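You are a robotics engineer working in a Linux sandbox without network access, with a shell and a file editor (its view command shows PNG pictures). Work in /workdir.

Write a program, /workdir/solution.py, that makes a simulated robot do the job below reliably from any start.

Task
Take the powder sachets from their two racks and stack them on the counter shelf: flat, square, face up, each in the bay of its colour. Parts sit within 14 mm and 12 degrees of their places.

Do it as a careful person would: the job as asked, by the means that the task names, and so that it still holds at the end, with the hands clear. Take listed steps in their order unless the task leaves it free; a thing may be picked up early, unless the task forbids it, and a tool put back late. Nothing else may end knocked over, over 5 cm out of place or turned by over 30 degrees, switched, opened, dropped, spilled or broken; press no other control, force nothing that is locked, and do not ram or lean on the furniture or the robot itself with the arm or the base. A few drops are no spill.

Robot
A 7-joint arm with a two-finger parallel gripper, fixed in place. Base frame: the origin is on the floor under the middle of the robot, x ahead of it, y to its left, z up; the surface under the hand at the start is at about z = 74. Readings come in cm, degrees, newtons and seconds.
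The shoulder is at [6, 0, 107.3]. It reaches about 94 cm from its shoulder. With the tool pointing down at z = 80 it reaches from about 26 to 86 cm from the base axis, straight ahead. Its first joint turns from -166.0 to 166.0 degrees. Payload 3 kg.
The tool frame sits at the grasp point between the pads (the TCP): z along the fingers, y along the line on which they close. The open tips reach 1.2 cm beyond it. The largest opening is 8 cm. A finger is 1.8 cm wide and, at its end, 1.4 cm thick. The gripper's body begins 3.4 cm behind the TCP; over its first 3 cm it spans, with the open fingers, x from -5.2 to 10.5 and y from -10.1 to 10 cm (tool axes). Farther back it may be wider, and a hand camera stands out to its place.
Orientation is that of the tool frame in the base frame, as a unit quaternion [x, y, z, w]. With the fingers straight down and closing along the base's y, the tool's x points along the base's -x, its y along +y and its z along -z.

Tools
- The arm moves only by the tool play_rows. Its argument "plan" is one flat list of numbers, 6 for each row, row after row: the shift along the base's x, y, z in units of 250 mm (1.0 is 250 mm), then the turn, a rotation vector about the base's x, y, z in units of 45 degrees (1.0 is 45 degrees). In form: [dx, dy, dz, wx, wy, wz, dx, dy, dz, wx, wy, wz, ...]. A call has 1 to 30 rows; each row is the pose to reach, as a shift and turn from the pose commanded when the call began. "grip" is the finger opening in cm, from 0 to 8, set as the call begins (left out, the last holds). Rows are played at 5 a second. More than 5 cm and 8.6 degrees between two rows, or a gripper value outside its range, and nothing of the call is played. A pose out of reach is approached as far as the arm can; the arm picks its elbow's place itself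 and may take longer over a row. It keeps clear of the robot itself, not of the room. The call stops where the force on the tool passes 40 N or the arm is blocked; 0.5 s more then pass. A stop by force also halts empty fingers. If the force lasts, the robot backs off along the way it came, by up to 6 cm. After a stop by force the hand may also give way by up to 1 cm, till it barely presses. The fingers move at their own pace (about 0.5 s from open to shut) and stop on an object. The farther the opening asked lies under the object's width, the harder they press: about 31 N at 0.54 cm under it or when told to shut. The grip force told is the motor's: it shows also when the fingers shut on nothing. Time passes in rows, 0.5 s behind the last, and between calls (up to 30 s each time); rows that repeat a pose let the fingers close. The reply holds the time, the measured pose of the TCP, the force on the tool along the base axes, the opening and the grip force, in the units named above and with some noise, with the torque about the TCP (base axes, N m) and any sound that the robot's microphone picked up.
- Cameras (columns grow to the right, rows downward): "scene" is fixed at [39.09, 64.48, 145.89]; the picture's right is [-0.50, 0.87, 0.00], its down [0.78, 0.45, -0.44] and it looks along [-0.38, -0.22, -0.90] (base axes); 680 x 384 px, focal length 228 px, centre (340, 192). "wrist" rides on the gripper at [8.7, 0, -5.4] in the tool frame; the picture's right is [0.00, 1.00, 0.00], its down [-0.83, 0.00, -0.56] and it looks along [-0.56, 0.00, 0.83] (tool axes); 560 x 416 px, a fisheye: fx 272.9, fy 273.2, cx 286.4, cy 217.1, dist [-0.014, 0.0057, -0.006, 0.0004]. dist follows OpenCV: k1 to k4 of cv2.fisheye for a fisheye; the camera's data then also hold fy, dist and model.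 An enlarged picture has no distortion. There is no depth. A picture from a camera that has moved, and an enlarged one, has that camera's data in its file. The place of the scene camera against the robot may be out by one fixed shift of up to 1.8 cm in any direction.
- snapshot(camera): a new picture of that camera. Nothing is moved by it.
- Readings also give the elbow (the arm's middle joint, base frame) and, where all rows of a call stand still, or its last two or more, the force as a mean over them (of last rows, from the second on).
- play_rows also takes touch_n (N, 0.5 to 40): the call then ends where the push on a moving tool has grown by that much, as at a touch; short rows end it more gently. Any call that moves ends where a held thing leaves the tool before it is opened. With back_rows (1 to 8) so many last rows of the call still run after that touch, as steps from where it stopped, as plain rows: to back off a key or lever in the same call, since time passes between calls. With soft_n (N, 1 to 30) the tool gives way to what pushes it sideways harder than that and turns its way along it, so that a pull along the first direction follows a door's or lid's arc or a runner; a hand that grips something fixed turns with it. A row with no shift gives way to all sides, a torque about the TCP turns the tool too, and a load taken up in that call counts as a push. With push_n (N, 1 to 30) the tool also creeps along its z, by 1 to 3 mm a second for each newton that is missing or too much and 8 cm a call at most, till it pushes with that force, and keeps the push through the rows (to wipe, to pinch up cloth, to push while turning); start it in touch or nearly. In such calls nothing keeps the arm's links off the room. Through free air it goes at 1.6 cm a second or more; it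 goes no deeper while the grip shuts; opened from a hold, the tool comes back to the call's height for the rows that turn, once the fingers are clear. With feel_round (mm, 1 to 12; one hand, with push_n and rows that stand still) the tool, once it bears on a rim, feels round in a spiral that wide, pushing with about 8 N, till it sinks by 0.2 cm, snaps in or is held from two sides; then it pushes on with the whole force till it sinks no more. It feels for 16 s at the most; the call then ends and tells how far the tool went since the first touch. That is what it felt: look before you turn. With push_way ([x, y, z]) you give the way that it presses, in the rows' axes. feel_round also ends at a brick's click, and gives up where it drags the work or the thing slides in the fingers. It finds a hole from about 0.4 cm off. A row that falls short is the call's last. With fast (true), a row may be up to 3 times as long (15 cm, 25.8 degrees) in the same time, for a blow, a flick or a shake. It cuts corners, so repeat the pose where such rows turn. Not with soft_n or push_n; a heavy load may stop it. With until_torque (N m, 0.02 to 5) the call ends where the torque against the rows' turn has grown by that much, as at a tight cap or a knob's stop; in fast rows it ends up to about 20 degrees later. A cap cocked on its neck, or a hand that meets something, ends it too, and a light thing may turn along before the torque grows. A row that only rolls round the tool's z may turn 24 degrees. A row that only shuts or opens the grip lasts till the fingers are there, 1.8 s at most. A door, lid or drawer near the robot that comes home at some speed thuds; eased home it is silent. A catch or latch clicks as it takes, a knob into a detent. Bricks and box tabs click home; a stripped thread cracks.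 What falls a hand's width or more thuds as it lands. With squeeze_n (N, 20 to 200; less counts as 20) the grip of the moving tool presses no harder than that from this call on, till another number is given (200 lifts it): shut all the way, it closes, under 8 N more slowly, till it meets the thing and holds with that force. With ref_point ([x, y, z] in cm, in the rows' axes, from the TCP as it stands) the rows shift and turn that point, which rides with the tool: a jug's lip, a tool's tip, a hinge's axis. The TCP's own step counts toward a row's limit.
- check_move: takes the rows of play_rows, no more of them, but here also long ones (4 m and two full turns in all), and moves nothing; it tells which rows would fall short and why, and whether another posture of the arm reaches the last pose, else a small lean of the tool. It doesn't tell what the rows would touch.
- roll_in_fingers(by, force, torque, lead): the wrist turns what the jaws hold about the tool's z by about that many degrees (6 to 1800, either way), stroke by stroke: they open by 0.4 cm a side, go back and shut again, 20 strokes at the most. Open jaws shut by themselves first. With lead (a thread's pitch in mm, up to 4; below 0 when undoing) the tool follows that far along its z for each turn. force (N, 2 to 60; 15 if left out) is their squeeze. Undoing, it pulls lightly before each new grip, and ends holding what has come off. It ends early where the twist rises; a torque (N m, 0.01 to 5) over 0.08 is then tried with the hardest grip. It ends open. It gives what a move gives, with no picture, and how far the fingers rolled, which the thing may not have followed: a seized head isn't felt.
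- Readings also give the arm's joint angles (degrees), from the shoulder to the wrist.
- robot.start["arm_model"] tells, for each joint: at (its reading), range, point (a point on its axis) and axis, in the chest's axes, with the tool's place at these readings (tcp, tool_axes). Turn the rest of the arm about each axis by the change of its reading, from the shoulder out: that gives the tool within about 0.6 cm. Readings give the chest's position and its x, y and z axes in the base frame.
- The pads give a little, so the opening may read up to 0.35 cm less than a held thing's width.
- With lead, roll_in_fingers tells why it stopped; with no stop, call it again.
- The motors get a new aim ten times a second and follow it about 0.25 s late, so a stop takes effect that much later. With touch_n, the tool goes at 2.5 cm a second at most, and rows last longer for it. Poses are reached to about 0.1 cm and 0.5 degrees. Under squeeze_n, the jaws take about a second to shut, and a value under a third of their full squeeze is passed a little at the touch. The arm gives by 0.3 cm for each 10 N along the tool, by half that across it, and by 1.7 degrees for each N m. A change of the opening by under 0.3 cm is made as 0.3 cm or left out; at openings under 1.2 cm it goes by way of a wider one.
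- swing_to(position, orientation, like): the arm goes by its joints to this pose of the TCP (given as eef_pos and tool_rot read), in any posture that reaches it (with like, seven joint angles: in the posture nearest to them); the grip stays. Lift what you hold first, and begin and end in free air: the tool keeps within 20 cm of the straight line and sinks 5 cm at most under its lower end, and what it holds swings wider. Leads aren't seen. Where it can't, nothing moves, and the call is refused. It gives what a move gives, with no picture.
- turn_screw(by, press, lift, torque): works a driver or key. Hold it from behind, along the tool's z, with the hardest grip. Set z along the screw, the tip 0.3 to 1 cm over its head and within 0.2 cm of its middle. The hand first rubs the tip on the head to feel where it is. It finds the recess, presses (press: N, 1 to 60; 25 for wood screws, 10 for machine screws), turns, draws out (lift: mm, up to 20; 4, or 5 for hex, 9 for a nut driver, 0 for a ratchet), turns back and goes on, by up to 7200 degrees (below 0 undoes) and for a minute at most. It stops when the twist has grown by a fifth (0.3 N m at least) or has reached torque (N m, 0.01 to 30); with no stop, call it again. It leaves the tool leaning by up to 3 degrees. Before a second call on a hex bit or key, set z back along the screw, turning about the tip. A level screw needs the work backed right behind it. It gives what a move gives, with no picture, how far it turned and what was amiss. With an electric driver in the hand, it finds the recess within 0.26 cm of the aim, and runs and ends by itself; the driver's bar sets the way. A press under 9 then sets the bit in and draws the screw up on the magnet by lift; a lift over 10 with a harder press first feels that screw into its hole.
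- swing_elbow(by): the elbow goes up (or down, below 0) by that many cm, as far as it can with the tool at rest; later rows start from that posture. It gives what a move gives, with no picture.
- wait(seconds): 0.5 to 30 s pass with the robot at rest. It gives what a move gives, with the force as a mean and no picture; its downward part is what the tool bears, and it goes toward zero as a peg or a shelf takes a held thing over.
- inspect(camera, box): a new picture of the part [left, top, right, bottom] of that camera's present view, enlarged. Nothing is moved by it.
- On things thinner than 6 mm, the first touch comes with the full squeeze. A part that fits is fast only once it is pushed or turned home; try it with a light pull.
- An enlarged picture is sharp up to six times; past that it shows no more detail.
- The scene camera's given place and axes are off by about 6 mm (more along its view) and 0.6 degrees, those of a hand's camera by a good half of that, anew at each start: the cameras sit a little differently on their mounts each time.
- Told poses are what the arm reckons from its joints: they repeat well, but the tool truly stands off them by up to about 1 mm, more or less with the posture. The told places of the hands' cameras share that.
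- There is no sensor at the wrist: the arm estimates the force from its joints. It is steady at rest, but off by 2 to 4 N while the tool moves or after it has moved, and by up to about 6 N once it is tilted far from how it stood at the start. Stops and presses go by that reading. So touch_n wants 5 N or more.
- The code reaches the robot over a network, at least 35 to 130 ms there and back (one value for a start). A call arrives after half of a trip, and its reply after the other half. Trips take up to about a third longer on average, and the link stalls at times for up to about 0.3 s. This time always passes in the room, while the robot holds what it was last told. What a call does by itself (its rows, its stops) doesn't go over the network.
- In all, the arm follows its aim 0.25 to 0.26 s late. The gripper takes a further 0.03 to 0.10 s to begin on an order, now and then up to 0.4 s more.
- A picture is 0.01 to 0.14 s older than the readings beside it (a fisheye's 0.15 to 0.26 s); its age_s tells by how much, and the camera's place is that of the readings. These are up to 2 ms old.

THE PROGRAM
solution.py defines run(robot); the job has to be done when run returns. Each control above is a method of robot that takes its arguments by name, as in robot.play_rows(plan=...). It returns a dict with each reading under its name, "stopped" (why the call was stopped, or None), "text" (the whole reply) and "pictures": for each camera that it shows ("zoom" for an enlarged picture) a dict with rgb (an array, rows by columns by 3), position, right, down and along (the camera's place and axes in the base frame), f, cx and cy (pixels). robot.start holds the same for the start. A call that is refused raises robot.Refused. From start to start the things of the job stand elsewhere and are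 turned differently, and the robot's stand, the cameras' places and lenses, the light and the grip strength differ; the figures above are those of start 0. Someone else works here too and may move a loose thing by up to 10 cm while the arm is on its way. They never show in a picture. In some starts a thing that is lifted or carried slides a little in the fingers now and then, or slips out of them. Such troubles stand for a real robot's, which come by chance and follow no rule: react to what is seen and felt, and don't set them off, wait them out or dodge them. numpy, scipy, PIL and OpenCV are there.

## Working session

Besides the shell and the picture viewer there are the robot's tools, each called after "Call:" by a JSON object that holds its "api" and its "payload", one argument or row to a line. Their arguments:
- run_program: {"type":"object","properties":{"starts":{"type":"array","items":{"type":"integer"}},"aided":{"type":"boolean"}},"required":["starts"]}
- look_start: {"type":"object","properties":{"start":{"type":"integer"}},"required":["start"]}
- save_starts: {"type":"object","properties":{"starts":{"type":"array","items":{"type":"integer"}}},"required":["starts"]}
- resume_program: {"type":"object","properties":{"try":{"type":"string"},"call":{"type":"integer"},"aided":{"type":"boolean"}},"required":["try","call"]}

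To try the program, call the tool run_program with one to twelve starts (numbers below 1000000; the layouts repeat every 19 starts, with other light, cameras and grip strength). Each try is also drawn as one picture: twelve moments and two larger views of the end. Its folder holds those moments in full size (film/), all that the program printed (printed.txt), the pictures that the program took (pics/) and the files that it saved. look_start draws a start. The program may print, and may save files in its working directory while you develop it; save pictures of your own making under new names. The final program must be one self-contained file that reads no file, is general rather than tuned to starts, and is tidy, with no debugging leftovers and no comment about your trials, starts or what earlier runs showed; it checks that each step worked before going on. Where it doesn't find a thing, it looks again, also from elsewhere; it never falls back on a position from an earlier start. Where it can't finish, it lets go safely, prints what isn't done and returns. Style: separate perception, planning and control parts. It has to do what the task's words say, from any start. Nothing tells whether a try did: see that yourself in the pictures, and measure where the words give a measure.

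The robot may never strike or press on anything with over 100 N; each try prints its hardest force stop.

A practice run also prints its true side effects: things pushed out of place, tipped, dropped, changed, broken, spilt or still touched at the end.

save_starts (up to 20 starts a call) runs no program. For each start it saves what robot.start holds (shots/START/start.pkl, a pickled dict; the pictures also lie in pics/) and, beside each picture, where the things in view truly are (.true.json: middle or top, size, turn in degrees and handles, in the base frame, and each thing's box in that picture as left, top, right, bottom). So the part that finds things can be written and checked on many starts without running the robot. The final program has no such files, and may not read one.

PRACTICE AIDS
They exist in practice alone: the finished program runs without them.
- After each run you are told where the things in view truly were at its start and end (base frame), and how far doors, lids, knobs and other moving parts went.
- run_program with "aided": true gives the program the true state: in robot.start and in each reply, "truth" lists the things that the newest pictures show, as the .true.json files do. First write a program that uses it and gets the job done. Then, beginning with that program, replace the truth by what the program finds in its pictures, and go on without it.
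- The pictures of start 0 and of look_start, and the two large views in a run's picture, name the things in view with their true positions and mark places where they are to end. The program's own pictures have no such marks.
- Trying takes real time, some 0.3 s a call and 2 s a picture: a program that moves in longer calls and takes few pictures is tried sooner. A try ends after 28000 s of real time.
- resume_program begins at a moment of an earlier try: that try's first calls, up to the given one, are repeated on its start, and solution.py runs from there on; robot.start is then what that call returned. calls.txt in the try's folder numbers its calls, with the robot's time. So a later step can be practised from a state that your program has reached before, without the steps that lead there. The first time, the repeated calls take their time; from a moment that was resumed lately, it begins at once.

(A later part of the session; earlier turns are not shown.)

Call:
{"api": "run_program", "payload": {
  "starts": [31,32,33,34,35,36,37,38,39,40,41,42],
  "aided": false
}}

```text
start 31: the program ran to its end; ended at 673 s after 409 calls; force stops 0; side effects: none; picture: runs/069_start31/film.png
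truly, at the start (base frame, cm): washing powder sachet middle [33.6, 45.4, 79.3], turned 0.0 degrees; washing powder sachet middle [37.0, 44.6, 79.3], turned 0.0 degrees; washing powder sachet middle [40.4, 43.9, 79.3], turned 0.0 degrees; washing powder sachet middle [43.8, 43.1, 79.3], turned 0.0 degrees; washing powder sachet middle [47.2, 42.3, 79.3], turned 0.0 degrees; washing powder sachet middle [50.7, 41.5, 79.3], turned 0.0 degrees; washing powder sachet middle [54.1, 40.7, 79.3], turned 0.0 degrees; washing powder sachet middle [57.5, 39.9, 79.3], turned 0.0 degrees; washing powder sachet middle [60.9, 39.2, 79.3], turned 0.0 degrees; washing powder sachet middle [33.8, -23.3, 79.3], turned -90.0 degrees; washing powder sachet middle [37.3, -23.4, 79.3], turned -90.0 degrees; washing powder sachet middle [40.8, -23.5, 79.3], turned -90.0 degrees; washing powder sachet middle [44.3, -23.6, 79.3], turned -90.0 degrees; washing powder sachet middle [47.8, -23.8, 79.3], turned -90.0 degrees; washing powder sachet middle [51.3, -23.9, 79.3], turned -90.0 degrees; washing powder sachet middle [54.8, -24.0, 79.3], turned -90.0 degrees
truly, at the end (base frame, cm): washing powder sachet middle [46.9, 20.2, 78.4], turned -89.0 degrees; washing powder sachet middle [46.5, 8.2, 78.4], turned -90.0 degrees; washing powder sachet middle [46.7, -3.9, 82.7], turned -90.0 degrees; washing powder sachet middle [46.6, 8.3, 77.0], turned -90.0 degrees; washing powder sachet middle [47.0, 20.2, 77.0], turned -90.0 degrees; washing powder sachet middle [46.5, -3.7, 81.3], turned -90.0 degrees; washing powder sachet middle [46.4, 20.4, 75.5], turned -90.0 degrees; washing powder sachet middle [46.1, -3.8, 79.8], turned -90.0 degrees; washing powder sachet middle [46.6, 8.5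, 75.5], turned -90.0 degrees; washing powder sachet middle [46.5, -3.7, 78.4], turned -90.0 degrees; washing powder sachet middle [46.5, 20.2, 82.8], turned -90.0 degrees; washing powder sachet middle [46.7, 8.3, 82.7], turned -90.0 degrees; washing powder sachet middle [46.7, 20.3, 81.3], turned -90.0 degrees; washing powder sachet middle [46.8, 8.3, 81.3], turned -90.0 degrees; washing powder sachet middle [46.5, -3.3, 75.5], turned -90.0 degrees; washing powder sachet middle [47.4, 8.3, 79.8], turned -90.0 degrees
Done: 18 sachets are stacked.

start 32: the program ran to its end; ended at 744 s after 433 calls; force stops 0; side effects: none; picture: runs/069_start32/film.png
truly, at the start (base frame, cm): washing powder sachet middle [5.3, 64.1, 79.3], turned 135.0 degrees; washing powder sachet middle [8.3, 66.0, 79.3], turned 135.0 degrees; washing powder sachet middle [11.2, 67.9, 79.3], turned 135.0 degrees; washing powder sachet middle [14.1, 69.8, 79.3], turned 135.0 degrees; washing powder sachet middle [17.1, 71.8, 79.3], turned 135.0 degrees; washing powder sachet middle [20.0, 73.7, 79.3], turned 135.0 degrees; washing powder sachet middle [22.9, 75.6, 79.3], turned 135.0 degrees; washing powder sachet middle [25.8, 77.5, 79.3], turned 135.0 degrees; washing powder sachet middle [28.8, 79.4, 79.3], turned 135.0 degrees; washing powder sachet middle [57.9, 19.2, 79.3], turned -45.0 degrees; washing powder sachet middle [60.5, 21.6, 79.3], turned -45.0 degrees; washing powder sachet middle [63.1, 24.0, 79.3], turned -45.0 degrees; washing powder sachet middle [65.7, 26.4, 79.3], turned -45.0 degrees; washing powder sachet middle [68.2, 28.7, 79.3], turned -45.0 degrees; washing powder sachet middle [70.8, 31.1, 79.3], turned -45.0 degrees; washing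 powder sachet middle [73.4, 33.5, 79.3], turned -45.0 degrees
truly, at the end (base frame, cm): washing powder sachet middle [32.9, 54.4, 78.4], turned -45.0 degrees; washing powder sachet middle [41.2, 45.7, 78.4], turned -45.0 degrees; washing powder sachet middle [49.8, 37.5, 82.8], turned -45.0 degrees; washing powder sachet middle [40.3, 47.2, 77.0], turned -45.0 degrees; washing powder sachet middle [50.1, 37.7, 81.3], turned -45.0 degrees; washing powder sachet middle [32.6, 54.4, 75.5], turned -45.0 degrees; washing powder sachet middle [49.9, 37.8, 79.9], turned -45.0 degrees; washing powder sachet middle [49.6, 37.5, 78.4], turned -45.0 degrees; washing powder sachet middle [32.9, 54.7, 82.8], turned -45.0 degrees; washing powder sachet middle [41.3, 46.2, 82.7], turned -45.0 degrees; washing powder sachet middle [32.9, 54.5, 81.3], turned -45.0 degrees; washing powder sachet middle [41.5, 46.3, 81.3], turned -45.0 degrees; washing powder sachet middle [49.9, 37.8, 75.5], turned -45.0 degrees; washing powder sachet middle [40.7, 46.9, 79.8], turned -45.0 degrees; washing powder sachet middle [33.5, 55.0, 79.9], turned -45.0 degrees; counter shelf middle [40.8, 46.4, 79.5], turned -45.0 degrees
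Done: 18 sachets are stacked.

start 33: the program ran to its end; ended at 788 s after 479 calls; force stops 0; side effects: none; picture: runs/069_start33/film.png
truly, at the start (base frame, cm): washing powder sachet middle [11.2, 54.0, 79.3], turned 0.0 degrees; washing powder sachet middle [14.0, 56.1, 79.3], turned 0.0 degrees; washing powder sachet middle [16.7, 58.3, 79.3], turned 0.0 degrees; washing powder sachet middle [19.4, 60.5, 79.3], turned 0.0 degrees; washing powder sachet middle [22.2, 62.7, 79.3], turned 0.0 degrees; washing powder sachet middle [24.9, 64.8, 79.3], turned 0.0 degrees; washing powder sachet middle [27.7, 67.0, 79.3], turned 0.0 degrees; washing powder sachet middle [30.4, 69.2, 79.3], turned 0.0 degrees; washing powder sachet middle [33.2, 71.4, 79.3], turned 0.0 degrees; washing powder sachet middle [57.2, 5.4, 79.3], turned -45.0 degrees; washing powder sachet middle [60.1, 7.2, 79.3], turned -45.0 degrees; washing powder sachet middle [63.1, 9.1, 79.3], turned -45.0 degrees; washing powder sachet middle [66.1, 11.0, 79.3], turned -45.0 degrees; washing powder sachet middle [69.0, 12.9, 79.3], turned -45.0 degrees; washing powder sachet middle [72.0, 14.7, 79.3], turned -45.0 degrees; washing powder sachet middle [74.9, 16.6, 79.3], turned -45.0 degrees
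truly, at the end (base frame, cm): washing powder sachet middle [36.4, 43.8, 78.4], turned -44.0 degrees; washing powder sachet middle [44.6, 35.2, 78.4], turned -45.0 degrees; washing powder sachet middle [53.1, 26.8, 82.7], turned -45.0 degrees; washing powder sachet middle [44.6, 35.1, 77.0], turned -45.0 degrees; washing powder sachet middle [36.2, 43.6, 77.0], turned -45.0 degrees; washing powder sachet middle [53.1, 26.5, 81.3], turned -45.0 degrees; washing powder sachet middle [36.2, 43.8, 75.5], turned -45.0 degrees; washing powder sachet middle [53.3, 26.9, 79.8], turned -45.0 degrees; washing powder sachet middle [53.3, 26.6, 78.4], turned -45.0 degrees; washing powder sachet middle [36.3, 43.6, 82.7], turned -45.0 degrees; washing powder sachet middle [44.5, 35.6, 82.7], turned -44.0 degrees; washing powder sachet middle [36.1, 43.6, 81.3], turned -45.0 degrees; washing powder sachet middle [45.0, 35.6, 81.3], turned -45.0 degrees; washing powder sachet middle [45.3, 35.8, 79.8], turned -45.0 degrees; washing powder sachet middle [37.0, 44.4, 79.8], turned -45.0 degrees; counter shelf middle [44.4, 35.8, 79.5], turned -45.0 degrees
Done: 18 sachets are stacked.

start 34: the program ran to its end; ended at 1976 s after 964 calls; force stops 0; side effects: none; picture: runs/069_start34/film.png
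truly, at the start (base frame, cm): washing powder sachet middle [12.0, 52.0, 79.3], turned 0.0 degrees; washing powder sachet middle [14.4, 54.6, 79.3], turned 0.0 degrees; washing powder sachet middle [16.8, 57.2, 79.3], turned 0.0 degrees; washing powder sachet middle [19.1, 59.8, 79.3], turned 0.0 degrees; washing powder sachet middle [21.5, 62.3, 79.3], turned 0.0 degrees; washing powder sachet middle [23.9, 64.9, 79.3], turned 0.0 degrees; washing powder sachet middle [26.2, 67.5, 79.3], turned 0.0 degrees; washing powder sachet middle [28.6, 70.1, 79.3], turned 0.0 degrees; washing powder sachet middle [31.0, 72.6, 79.3], turned 0.0 degrees; washing powder sachet middle [62.7, 14.7, 79.3], turned 0.0 degrees; washing powder sachet middle [65.1, 17.2, 79.3], turned 0.0 degrees; washing powder sachet middle [67.5, 19.7, 79.3], turned 0.0 degrees; washing powder sachet middle [69.9, 22.3, 79.3], turned 0.0 degrees; washing powder sachet middle [72.4, 24.8, 79.3], turned 0.0 degrees; washing powder sachet middle [74.8, 27.3, 79.3], turned 0.0 degrees; washing powder sachet middle [77.2, 29.8, 79.3], turned 0.0 degrees
truly, at the end (base frame, cm): washing powder sachet middle [31.8, 48.5, 78.4], turned -44.0 degrees; washing powder sachet middle [41.3, 38.8, 78.4], turned -44.0 degrees; washing powder sachet middle [49.8, 30.3, 82.7], turned -44.0 degrees; washing powder sachet middle [41.3, 38.8, 77.0], turned -45.0 degrees; washing powder sachet middle [33.1, 47.4, 76.9], turned -45.0 degrees; washing powder sachet middle [49.9, 30.4, 81.3], turned -45.0 degrees; washing powder sachet middle [31.8, 48.0, 75.5], turned -46.0 degrees; washing powder sachet middle [49.6, 30.3, 79.8], turned -45.0 degrees; washing powder sachet middle [41.3, 39.1, 75.5], turned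 -45.0 degrees; washing powder sachet middle [49.7, 30.3, 78.4], turned -45.0 degrees; washing powder sachet middle [33.0, 47.3, 82.7], turned -45.0 degrees; washing powder sachet middle [41.2, 38.7, 82.8], turned -44.0 degrees; washing powder sachet middle [32.6, 47.8, 81.3], turned -45.0 degrees; washing powder sachet middle [50.1, 31.2, 76.9], turned -45.0 degrees; washing powder sachet middle [41.3, 39.1, 81.3], turned -45.0 degrees; washing powder sachet middle [49.6, 30.9, 75.5], turned -45.0 degrees
Done: 18 sachets are stacked.

start 35: the program ran to its end; ended at 582 s after 353 calls; force stops 0; side effects: none; picture: runs/069_start35/film.png
truly, at the start (base frame, cm): washing powder sachet middle [15.2, 48.8, 79.3], turned -45.0 degrees; washing powder sachet middle [17.4, 51.5, 79.3], turned -45.0 degrees; washing powder sachet middle [19.6, 54.3, 79.3], turned -45.0 degrees; washing powder sachet middle [21.8, 57.0, 79.3], turned -45.0 degrees; washing powder sachet middle [23.9, 59.8, 79.3], turned -45.0 degrees; washing powder sachet middle [26.1, 62.5, 79.3], turned -45.0 degrees; washing powder sachet middle [28.3, 65.2, 79.3], turned -45.0 degrees; washing powder sachet middle [30.5, 68.0, 79.3], turned -45.0 degrees; washing powder sachet middle [32.7, 70.7, 79.3], turned -45.0 degrees; washing powder sachet middle [56.4, 4.9, 79.3], turned 0.0 degrees; washing powder sachet middle [58.8, 7.4, 79.3], turned 0.0 degrees; washing powder sachet middle [61.3, 9.9, 79.3], turned 0.0 degrees; washing powder sachet middle [63.7, 12.4, 79.3], turned 0.0 degrees; washing powder sachet middle [66.2, 14.9, 79.3], turned 0.0 degrees; washing powder sachet middle [68.6, 17.4, 79.3], turned 0.0 degrees; washing powder sachet middle [71.1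, 20.0, 79.3], turned 0.0 degrees
truly, at the end (base frame, cm): washing powder sachet middle [35.6, 45.1, 78.4], turned 134.0 degrees; washing powder sachet middle [17.5, 51.6, 79.3], turned 52.0 degrees; washing powder sachet middle [53.3, 27.2, 82.7], turned -46.0 degrees; washing powder sachet middle [21.8, 57.1, 79.3], turned 52.0 degrees; washing powder sachet middle [35.8, 45.1, 76.9], turned 135.0 degrees; washing powder sachet middle [53.3, 27.0, 81.3], turned -45.0 degrees; washing powder sachet middle [36.1, 44.8, 75.5], turned -47.0 degrees; washing powder sachet middle [53.4, 26.9, 79.8], turned -45.0 degrees; washing powder sachet middle [44.7, 35.4, 75.5], turned 136.0 degrees; washing powder sachet middle [53.2, 26.7, 78.4], turned -45.0 degrees; washing powder sachet middle [35.4, 44.8, 82.7], turned 135.0 degrees; washing powder sachet middle [61.3, 9.9, 79.3], turned -80.0 degrees; washing powder sachet middle [35.9, 45.0, 81.3], turned 135.0 degrees; washing powder sachet middle [53.8, 27.4, 76.9], turned -45.0 degrees; washing powder sachet middle [68.6, 17.5, 79.3], turned -80.0 degrees; washing powder sachet middle [53.5, 27.3, 75.5], turned -45.0 degrees
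Not done: the purple sachet from slot 9 of the left rack: it fell and lies where the fingers can't get at it
Not done: 2 sachets are left in the left rack
Not done: 3 sachets are left in the right rack

start 36: the program ran to its end; ended at 714 s after 437 calls; force stops 0; side effects: none; picture: runs/069_start36/film.png
truly, at the start (base frame, cm): washing powder sachet middle [5.5, 50.5, 79.3], turned -45.0 degrees; washing powder sachet middle [8.5, 52.3, 79.3], turned -45.0 degrees; washing powder sachet middle [11.5, 54.1, 79.3], turned -45.0 degrees; washing powder sachet middle [14.5, 55.9, 79.3], turned -45.0 degrees; washing powder sachet middle [17.5, 57.7, 79.3], turned -45.0 degrees; washing powder sachet middle [20.5, 59.5, 79.3], turned -45.0 degrees; washing powder sachet middle [23.5, 61.3, 79.3], turned -45.0 degrees; washing powder sachet middle [26.5, 63.1, 79.3], turned -45.0 degrees; washing powder sachet middle [29.5, 64.9, 79.3], turned -45.0 degrees; washing powder sachet middle [53.0, 3.8, 79.3], turned 0.0 degrees; washing powder sachet middle [55.8, 5.9, 79.3], turned 0.0 degrees; washing powder sachet middle [58.5, 8.0, 79.3], turned 0.0 degrees; washing powder sachet middle [61.3, 10.2, 79.3], turned 0.0 degrees; washing powder sachet middle [64.1, 12.3, 79.3], turned 0.0 degrees; washing powder sachet middle [66.9, 14.4, 79.3], turned 0.0 degrees; washing powder sachet middle [69.7, 16.5, 79.3], turned 0.0 degrees
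truly, at the end (base frame, cm): washing powder sachet middle [32.6, 40.0, 78.4], turned -44.0 degrees; washing powder sachet middle [41.0, 31.5, 78.4], turned -45.0 degrees; washing powder sachet middle [49.7, 23.2, 82.7], turned -44.0 degrees; washing powder sachet middle [40.8, 31.9, 77.0], turned -46.0 degrees; washing powder sachet middle [31.5, 41.1, 77.0], turned -45.0 degrees; washing powder sachet middle [49.7, 23.2, 81.3], turned -45.0 degrees; washing powder sachet middle [32.6, 40.2, 75.5], turned -45.0 degrees; washing powder sachet middle [49.8, 23.2, 79.8], turned -45.0 degrees; washing powder sachet middle [41.1, 31.8, 75.5], turned -45.0 degrees; washing powder sachet middle [49.6, 23.1, 78.4], turned -45.0 degrees; washing powder sachet middle [31.6, 40.9, 82.7], turned 135.0 degrees; washing powder sachet middle [41.7, 32.0, 82.7], turned -45.0 degrees; washing powder sachet middle [32.2, 40.6, 81.3], turned 135.0 degrees; washing powder sachet middle [49.4, 22.9, 77.0], turned -45.0 degrees; washing powder sachet middle [41.3, 31.8, 81.3], turned -45.0 degrees; washing powder sachet middle [41.9, 32.2, 79.8], turned -45.0 degrees
Done: 18 sachets are stacked.

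start 37: the program ran to its end; ended at 2653 s after 1276 calls; force stops 0; side effects: none; picture: runs/069_start37/film.png
truly, at the start (base frame, cm): washing powder sachet middle [18.8, 54.2, 79.3], turned 0.0 degrees; washing powder sachet middle [21.3, 56.7, 79.3], turned 0.0 degrees; washing powder sachet middle [23.7, 59.2, 79.3], turned 0.0 degrees; washing powder sachet middle [26.2, 61.7, 79.3], turned 0.0 degrees; washing powder sachet middle [28.7, 64.2, 79.3], turned 0.0 degrees; washing powder sachet middle [31.1, 66.7, 79.3], turned 0.0 degrees; washing powder sachet middle [33.6, 69.2, 79.3], turned 0.0 degrees; washing powder sachet middle [36.0, 71.7, 79.3], turned 0.0 degrees; washing powder sachet middle [38.5, 74.2, 79.3], turned 0.0 degrees; washing powder sachet middle [61.4, 5.3, 79.3], turned 0.0 degrees; washing powder sachet middle [63.8, 7.8, 79.3], turned 0.0 degrees; washing powder sachet middle [66.3, 10.3, 79.3], turned 0.0 degrees; washing powder sachet middle [68.8, 12.7, 79.3], turned 0.0 degrees; washing powder sachet middle [71.2, 15.2, 79.3], turned 0.0 degrees; washing powder sachet middle [73.7, 17.7, 79.3], turned 0.0 degrees; washing powder sachet middle [76.2, 20.2, 79.3], turned 0.0 degrees
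truly, at the end (base frame, cm): washing powder sachet middle [36.3, 43.8, 78.4], turned -45.0 degrees; washing powder sachet middle [45.1, 35.6, 78.4], turned -45.0 degrees; washing powder sachet middle [53.4, 27.4, 82.7], turned 136.0 degrees; washing powder sachet middle [43.5, 36.2, 76.9], turned -45.0 degrees; washing powder sachet middle [52.8, 27.9, 81.3], turned 136.0 degrees; washing powder sachet middle [36.2, 43.8, 75.5], turned -45.0 degrees; washing powder sachet middle [53.8, 27.0, 79.8], turned 135.0 degrees; washing powder sachet middle [44.7, 35.5, 75.5], turned -45.0 degrees; washing powder sachet middle [52.8, 27.7, 78.4], turned -46.0 degrees; washing powder sachet middle [36.4, 43.8, 82.8], turned -45.0 degrees; washing powder sachet middle [45.4, 35.6, 82.7], turned -44.0 degrees; washing powder sachet middle [36.7, 44.0, 81.3], turned -45.0 degrees; washing powder sachet middle [52.1, 27.8, 77.0], turned -45.0 degrees; washing powder sachet middle [45.3, 35.7, 81.3], turned -45.0 degrees; washing powder sachet middle [45.2, 36.2, 79.8], turned -45.0 degrees; washing powder sachet middle [36.9, 44.4, 79.9], turned -45.0 degrees
Done: 18 sachets are stacked.

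start 38: the program ran to its end; ended at 746 s after 461 calls; force stops 0; side effects: none; picture: runs/069_start38/film.png
truly, at the start (base frame, cm): washing powder sachet middle [22.4, 51.4, 79.3], turned 135.0 degrees; washing powder sachet middle [24.9, 53.8, 79.3], turned 135.0 degrees; washing powder sachet middle [27.4, 56.3, 79.3], turned 135.0 degrees; washing powder sachet middle [30.0, 58.7, 79.3], turned 135.0 degrees; washing powder sachet middle [32.5, 61.1, 79.3], turned 135.0 degrees; washing powder sachet middle [35.0, 63.6, 79.3], turned 135.0 degrees; washing powder sachet middle [37.5, 66.0, 79.3], turned 135.0 degrees; washing powder sachet middle [40.0, 68.4, 79.3], turned 135.0 degrees; washing powder sachet middle [42.5, 70.9, 79.3], turned 135.0 degrees; washing powder sachet middle [62.6, 5.5, 79.3], turned 0.0 degrees; washing powder sachet middle [65.3, 7.8, 79.3], turned 0.0 degrees; washing powder sachet middle [67.9, 10.1, 79.3], turned 0.0 degrees; washing powder sachet middle [70.6, 12.4, 79.3], turned 0.0 degrees; washing powder sachet middle [73.2, 14.7, 79.3], turned 0.0 degrees; washing powder sachet middle [75.9, 16.9, 79.3], turned 0.0 degrees; washing powder sachet middle [78.5, 19.2, 79.3], turned 0.0 degrees
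truly, at the end (base frame, cm): washing powder sachet middle [39.8, 40.1, 78.4], turned -45.0 degrees; washing powder sachet middle [48.4, 31.8, 78.4], turned -45.0 degrees; washing powder sachet middle [55.9, 24.1, 82.7], turned -45.0 degrees; washing powder sachet middle [48.2, 31.7, 77.0], turned -45.0 degrees; washing powder sachet middle [39.6, 40.1, 77.0], turned -45.0 degrees; washing powder sachet middle [56.3, 23.7, 81.3], turned -45.0 degrees; washing powder sachet middle [55.7, 24.4, 79.8], turned -45.0 degrees; washing powder sachet middle [48.0, 31.8, 75.5], turned -45.0 degrees; washing powder sachet middle [56.8, 23.2, 78.4], turned -45.0 degrees; washing powder sachet middle [40.1, 40.2, 82.7], turned -45.0 degrees; washing powder sachet middle [48.6, 32.1, 82.7], turned -45.0 degrees; washing powder sachet middle [39.4, 40.5, 81.3], turned -44.0 degrees; washing powder sachet middle [48.6, 31.9, 81.3], turned -45.0 degrees; washing powder sachet middle [48.8, 32.6, 79.8], turned -45.0 degrees; washing powder sachet middle [40.4, 40.8, 79.8], turned -46.0 degrees; counter shelf middle [47.9, 32.3, 79.5], turned -45.0 degrees
Done: 18 sachets are stacked.

start 39: the program ran to its end; ended at 707 s after 428 calls; force stops 0; side effects: none; picture: runs/069_start39/film.png
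truly, at the start (base frame, cm): washing powder sachet middle [0.5, 47.7, 79.3], turned -45.0 degrees; washing powder sachet middle [2.9, 50.3, 79.3], turned -45.0 degrees; washing powder sachet middle [5.3, 52.8, 79.3], turned -45.0 degrees; washing powder sachet middle [7.7, 55.3, 79.3], turned -45.0 degrees; washing powder sachet middle [10.1, 57.8, 79.3], turned -45.0 degrees; washing powder sachet middle [12.6, 60.4, 79.3], turned -45.0 degrees; washing powder sachet middle [15.0, 62.9, 79.3], turned -45.0 degrees; washing powder sachet middle [17.4, 65.4, 79.3], turned -45.0 degrees; washing powder sachet middle [19.8, 67.9, 79.3], turned -45.0 degrees; washing powder sachet middle [53.3, 12.8, 79.3], turned 0.0 degrees; washing powder sachet middle [55.6, 15.4, 79.3], turned 0.0 degrees; washing powder sachet middle [57.9, 18.0, 79.3], turned 0.0 degrees; washing powder sachet middle [60.3, 20.6, 79.3], turned 0.0 degrees; washing powder sachet middle [62.6, 23.2, 79.3], turned 0.0 degrees; washing powder sachet middle [64.9, 25.8, 79.3], turned 0.0 degrees; washing powder sachet middle [67.3, 28.4, 79.3], turned 0.0 degrees
truly, at the end (base frame, cm): washing powder sachet middle [25.8, 47.2, 78.4], turned -45.0 degrees; washing powder sachet middle [34.3, 38.8, 78.4], turned -46.0 degrees; washing powder sachet middle [42.7, 30.2, 82.7], turned -45.0 degrees; washing powder sachet middle [43.0, 30.7, 81.3], turned -46.0 degrees; washing powder sachet middle [42.4, 30.2, 79.8], turned -45.0 degrees; washing powder sachet middle [34.0, 39.0, 75.5], turned -45.0 degrees; washing powder sachet middle [42.4, 30.2, 78.4], turned -45.0 degrees; washing powder sachet middle [25.9, 47.3, 82.8], turned -45.0 degrees; washing powder sachet middle [34.5, 39.0,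 82.7], turned -45.0 degrees; washing powder sachet middle [25.8, 47.5, 81.3], turned -45.0 degrees; washing powder sachet middle [43.1, 30.9, 77.0], turned -45.0 degrees; washing powder sachet middle [34.6, 39.3, 81.3], turned -45.0 degrees; washing powder sachet middle [42.1, 31.4, 75.5], turned -45.0 degrees; washing powder sachet middle [34.7, 39.3, 79.8], turned -45.0 degrees; washing powder sachet middle [26.3, 47.8, 79.9], turned -45.0 degrees; counter shelf middle [33.8, 39.3, 79.5], turned -45.0 degrees
Done: 18 sachets are stacked.

start 40: the program ran to its end; ended at 752 s after 445 calls; force stops 0; side effects: none; picture: runs/069_start40/film.png
truly, at the start (base frame, cm): washing powder sachet middle [14.2, 49.4, 79.3], turned -45.0 degrees; washing powder sachet middle [17.1, 51.4, 79.3], turned -45.0 degrees; washing powder sachet middle [20.0, 53.4, 79.3], turned -45.0 degrees; washing powder sachet middle [22.8, 55.4, 79.3], turned -45.0 degrees; washing powder sachet middle [25.7, 57.4, 79.3], turned -45.0 degrees; washing powder sachet middle [28.6, 59.4, 79.3], turned -45.0 degrees; washing powder sachet middle [31.4, 61.4, 79.3], turned -45.0 degrees; washing powder sachet middle [34.3, 63.4, 79.3], turned -45.0 degrees; washing powder sachet middle [37.2, 65.4, 79.3], turned -45.0 degrees; washing powder sachet middle [64.4, 0.6, 79.3], turned 0.0 degrees; washing powder sachet middle [66.7, 3.3, 79.3], turned 0.0 degrees; washing powder sachet middle [68.9, 5.9, 79.3], turned 0.0 degrees; washing powder sachet middle [71.2, 8.6, 79.3], turned 0.0 degrees; washing powder sachet middle [73.5, 11.3, 79.3], turned 0.0 degrees; washing powder sachet middle [75.7, 13.9, 79.3], turned 0.0 degrees; washing powder sachet middle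 [78.0, 16.6, 79.3], turned 0.0 degrees
truly, at the end (base frame, cm): washing powder sachet middle [39.6, 40.0, 78.4], turned -44.0 degrees; washing powder sachet middle [48.4, 31.7, 78.4], turned -45.0 degrees; washing powder sachet middle [56.8, 23.2, 82.7], turned -45.0 degrees; washing powder sachet middle [48.4, 31.9, 76.9], turned -45.0 degrees; washing powder sachet middle [56.7, 23.1, 81.3], turned -45.0 degrees; washing powder sachet middle [56.6, 23.0, 79.8], turned -45.0 degrees; washing powder sachet middle [48.0, 31.7, 75.5], turned -45.0 degrees; washing powder sachet middle [56.9, 23.4, 78.4], turned -45.0 degrees; washing powder sachet middle [39.5, 40.4, 82.7], turned -46.0 degrees; washing powder sachet middle [48.2, 31.6, 82.7], turned -45.0 degrees; washing powder sachet middle [39.8, 40.2, 81.3], turned -45.0 degrees; washing powder sachet middle [48.4, 31.8, 81.3], turned -45.0 degrees; washing powder sachet middle [48.9, 32.3, 79.8], turned -45.0 degrees; washing powder sachet middle [38.9, 41.4, 79.8], turned -45.0 degrees; counter shelf middle [47.9, 32.3, 79.5], turned -45.0 degrees; slotted sachet rack middle [73.2, 11.0, 76.7], turned -40.0 degrees
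Done: 18 sachets are stacked.

start 41: the program ran to its end; ended at 903 s after 556 calls; force stops 0; side effects: none; picture: runs/069_start41/film.png
truly, at the start (base frame, cm): washing powder sachet middle [4.7, 50.7, 79.3], turned 135.0 degrees; washing powder sachet middle [6.4, 53.7, 79.3], turned 135.0 degrees; washing powder sachet middle [8.2, 56.7, 79.3], turned 135.0 degrees; washing powder sachet middle [9.9, 59.8, 79.3], turned 135.0 degrees; washing powder sachet middle [11.7, 62.8, 79.3], turned 135.0 degrees; washing powder sachet middle [13.4, 65.9, 79.3], turned 135.0 degrees; washing powder sachet middle [15.1, 68.9, 79.3], turned 135.0 degrees; washing powder sachet middle [16.9, 71.9, 79.3], turned 135.0 degrees; washing powder sachet middle [18.6, 75.0, 79.3], turned 135.0 degrees; washing powder sachet middle [48.8, 3.2, 79.3], turned 135.0 degrees; washing powder sachet middle [51.1, 5.8, 79.3], turned 135.0 degrees; washing powder sachet middle [53.4, 8.4, 79.3], turned 135.0 degrees; washing powder sachet middle [55.7, 11.0, 79.3], turned 135.0 degrees; washing powder sachet middle [58.1, 13.6, 79.3], turned 135.0 degrees; washing powder sachet middle [60.4, 16.2, 79.3], turned 135.0 degrees; washing powder sachet middle [62.7, 18.8, 79.3], turned 135.0 degrees
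truly, at the end (base frame, cm): washing powder sachet middle [26.0, 47.5, 78.4], turned -44.0 degrees; washing powder sachet middle [34.2, 38.7, 78.4], turned -44.0 degrees; washing powder sachet middle [42.1, 31.0, 82.7], turned -51.0 degrees; washing powder sachet middle [33.9, 38.6, 77.0], turned -45.0 degrees; washing powder sachet middle [25.8, 47.3, 77.0], turned -45.0 degrees; washing powder sachet middle [43.0, 30.6, 81.3], turned -45.0 degrees; washing powder sachet middle [42.7, 30.4, 79.8], turned -45.0 degrees; washing powder sachet middle [34.1, 39.0, 75.5], turned -45.0 degrees; washing powder sachet middle [42.4, 30.0, 78.4], turned -45.0 degrees; washing powder sachet middle [26.5, 47.7, 79.9], turned -45.0 degrees; washing powder sachet middle [34.5, 39.0, 82.7], turned -45.0 degrees; washing powder sachet middle [26.4, 47.9, 81.3], turned -45.0 degrees; washing powder sachet middle [34.3, 39.0, 81.3], turned -45.0 degrees; washing powder sachet middle [34.7, 39.2, 79.8], turned -45.0 degrees; washing powder sachet middle [52.2, 25.4, 77.0], turned 138.0 degrees; counter shelf middle [33.8, 39.3, 79.5], turned -45.0 degrees
Not done: the orange sachet from slot 9 of the right rack: it fell and lies where the fingers can't get at it

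start 42: the program ran to its end; ended at 679 s after 406 calls; force stops 0; side effects: none; picture: runs/069_start42/film.png
truly, at the start (base frame, cm): washing powder sachet middle [35.9, 40.2, 79.3], turned -90.0 degrees; washing powder sachet middle [39.4, 39.7, 79.3], turned -90.0 degrees; washing powder sachet middle [42.8, 39.3, 79.3], turned -90.0 degrees; washing powder sachet middle [46.3, 38.9, 79.3], turned -90.0 degrees; washing powder sachet middle [49.8, 38.5, 79.3], turned -90.0 degrees; washing powder sachet middle [53.3, 38.0, 79.3], turned -90.0 degrees; washing powder sachet middle [56.7, 37.6, 79.3], turned -90.0 degrees; washing powder sachet middle [60.2, 37.2, 79.3], turned -90.0 degrees; washing powder sachet middle [63.7, 36.7, 79.3], turned -90.0 degrees; washing powder sachet middle [37.6, -25.3, 79.3], turned 0.0 degrees; washing powder sachet middle [41.0, -26.2, 79.3], turned 0.0 degrees; washing powder sachet middle [44.4, -27.1, 79.3], turned 0.0 degrees; washing powder sachet middle [47.7, -28.0, 79.3], turned 0.0 degrees; washing powder sachet middle [51.1, -28.9, 79.3], turned 0.0 degrees; washing powder sachet middle [54.5, -29.8, 79.3], turned 0.0 degrees; washing powder sachet middle [57.9, -30.7, 79.3], turned 0.0 degrees
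truly, at the end (base frame, cm): washing powder sachet middle [51.2, 15.2, 78.4], turned -89.0 degrees; washing powder sachet middle [51.3, 3.2, 78.4], turned -89.0 degrees; washing powder sachet middle [51.4, -8.7, 82.8], turned -90.0 degrees; washing powder sachet middle [51.1, 15.2, 77.0], turned -90.0 degrees; washing powder sachet middle [51.5, -8.7, 81.3], turned -90.0 degrees; washing powder sachet middle [51.4, -8.8, 79.9], turned -90.0 degrees; washing powder sachet middle [51.5, 3.4, 75.5], turned -90.0 degrees; washing powder sachet middle [51.1, -8.7, 78.4], turned -90.0 degrees; washing powder sachet middle [51.3, 15.2, 82.8], turned -90.0 degrees; washing powder sachet middle [51.9, 3.1, 82.8], turned -90.0 degrees; washing powder sachet middle [51.4, 15.4, 81.3], turned -90.0 degrees; washing powder sachet middle [51.3, -8.7, 77.0], turned -90.0 degrees; washing powder sachet middle [51.9, 3.8, 81.3], turned -89.0 degrees; washing powder sachet middle [52.1, 3.2, 79.9], turned -90.0 degrees; washing powder sachet middle [51.9, 15.2, 79.9], turned -91.0 degrees; counter shelf middle [51.7, 3.9, 79.5], turned -90.0 degrees
Done: 18 sachets are stacked.
```

```bash
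cd /workdir; cat > dev/dg.sh <<'EOF'
#!/bin/sh
# digest of troubles in a run
for d in /workdir/runs/$1_start${2:-*}; do echo "== $d"; grep -E '^(== tr|fit_stray|plan_|in_slot|stack_grown|read_jut . [1-9]|!!)|   !!|stopped' $d/out.txt | grep -v 'plan_.* none' | awk '/^== tr/{t=$0; next} {if(t){print t; t=""}; print}' | sed -E 's/^fit_stray ([0-9]+) ([-0-9.]+) \[[^]]*\]/  fit \1 \2/; s/np.float64//g; s/(\.[0-9])[0-9]+/\1/g; s/Hold\(face=/(/; s/ +/ /g; s/ #([0-9]+) play_ [0-9.]+ (\[[^]]*\]) .* q \[.*\] stopped(.*)/ #\1 \2 stop\3/; s/ in row [0-9]+//' | cut -c1-${3:-130}; done
EOF
chmod +x dev/dg.sh; dev/dg.sh 069 35; dev/dg.sh 069 41; for s in 31 32 33 36 38 39 40 42; do dev/dg.sh 069 $s; done
```

```text
== /workdir/runs/069_start35
== transfer the left rack 6 0 [0, 0, 0] drawn 0.0
 #48 [37.1, 43.1, 90.7] stop: the held thing left the tool; the commanded pose is heard: thud
stack_grown True
== transfer the left rack 8 1 [3, 0, 3] drawn 0.0
 #166 [45.7, 34.5, 96.0] stop: the held thing left the tool; the commanded pose is
stack_grown False
 fit 4 0.8 [-0.2 -0.5 75.4] 1.7 0.9 down
!! SETBACK it fell and lies where the fingers can't get at it
== /workdir/runs/069_start41
== transfer the right rack 8 0 [3, 6, 6] drawn 0.0
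 #328 [48.8, 27.8, 94.3] stop: the held thing left the tool; the commanded pose is 
stack_grown False
 fit 4 0.6 [ 3.3 -23.1 76.9] 3.7 33.0 down
 fit 8 1.2 [ 3.4 -23.1 76.8] 3.9 32.2 down
!! SETBACK it fell and lies where the fingers can't get at it
== transfer the right rack 3 0 [3, 6, 6] drawn 0.0
!! SETBACK the fingers missed it
!! SETBACK the fingers missed it
!! SETBACK the fingers missed it
!! SETBACK the fingers missed it
!! SETBACK the fingers missed it
!! SETBACK the fingers missed it
== transfer the right rack 3 0 [4, 6, 6] drawn 0.0
!! SETBACK the fingers missed it
!! SETBACK the fingers missed it
!! SETBACK the fingers missed it
!! SETBACK the fingers missed it
== /workdir/runs/069_start31
== /workdir/runs/069_start32
== /workdir/runs/069_start33
== transfer the left rack 6 0 [0, 0, 0] drawn 0.0
 #45 [27.4, 67.0, 87.6] stop: the held thing left the tool; the commanded pose is 
!! SETBACK it slipped back into its slot
== transfer the right rack 0 2 [3, 0, 2] drawn 0.0
 #154 [56.9, 5.5, 87.4] stop: the held thing left the tool; the commanded pose is 
!! SETBACK it slipped back into its slot
== transfer the right rack 7 1 [3, 3, 3] drawn 0.0
 #244 [77.6, 18.5, 87.9] stop: the held thing left the tool; the commanded pose is 
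!! SETBACK it slipped back into its slot
== transfer the right rack 5 1 [3, 4, 3] drawn 0.0
 #277 [71.6, 14.8, 87.6] stop: the held thing left the tool; the commanded pose is 
!! SETBACK it slipped back into its slot
== transfer the left rack 5 2 [3, 6, 4] drawn 0.0
 #348 [24.6, 64.8, 88.3] stop: the held thing left the tool; the commanded pose is 
!! SETBACK it slipped back into its slot
== /workdir/runs/069_start36
== transfer the right rack 4 2 [3, 0, 1] drawn 0.0
 #121 [63.7, 12.3, 87.9] stop: the held thing left the tool; the commanded pose is 
!! SETBACK it slipped back into its slot
== transfer the left rack 1 1 [3, 2, 3] drawn 0.0
 #211 [8.1, 52.2, 87.5] stop: the held thing left the tool; the commanded pose is 
!! SETBACK it slipped back into its slot
== /workdir/runs/069_start38
== transfer the right rack 6 2 [3, 0, 0] drawn 0.0
 #102 [78.2, 19.2, 87.4] stop: the held thing left the tool; the commanded pose is 
!! SETBACK it slipped back into its slot
== transfer the right rack 4 2 [3, 0, 1] drawn 0.0
 #135 [72.8, 14.6, 87.3] stop: the held thing left the tool; the commanded pose is 
!! SETBACK it slipped back into its slot
== /workdir/runs/069_start39
== transfer the right rack 3 0 [4, 6, 6] drawn 0.0
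!! SETBACK the hand did not get to the shelf
== transfer the right rack 1 0 [5, 6, 6] drawn 0.0
!! SETBACK the hand did not get to the shelf
== /workdir/runs/069_start40
== transfer the left rack 4 0 [1, 0, 0] drawn 0.0
plan_nudge 0 [2, 0, 0] 1 (4.2, array([-12. , 12. , 78.1]), (0.0))
== transfer the left rack 3 1 [3, 1, 3] drawn 0.0
 #188 [22.7, 55.2, 88.9] stop: the held thing left the tool; the commanded pose is 
!! SETBACK it slipped back into its slot
== /workdir/runs/069_start42
```

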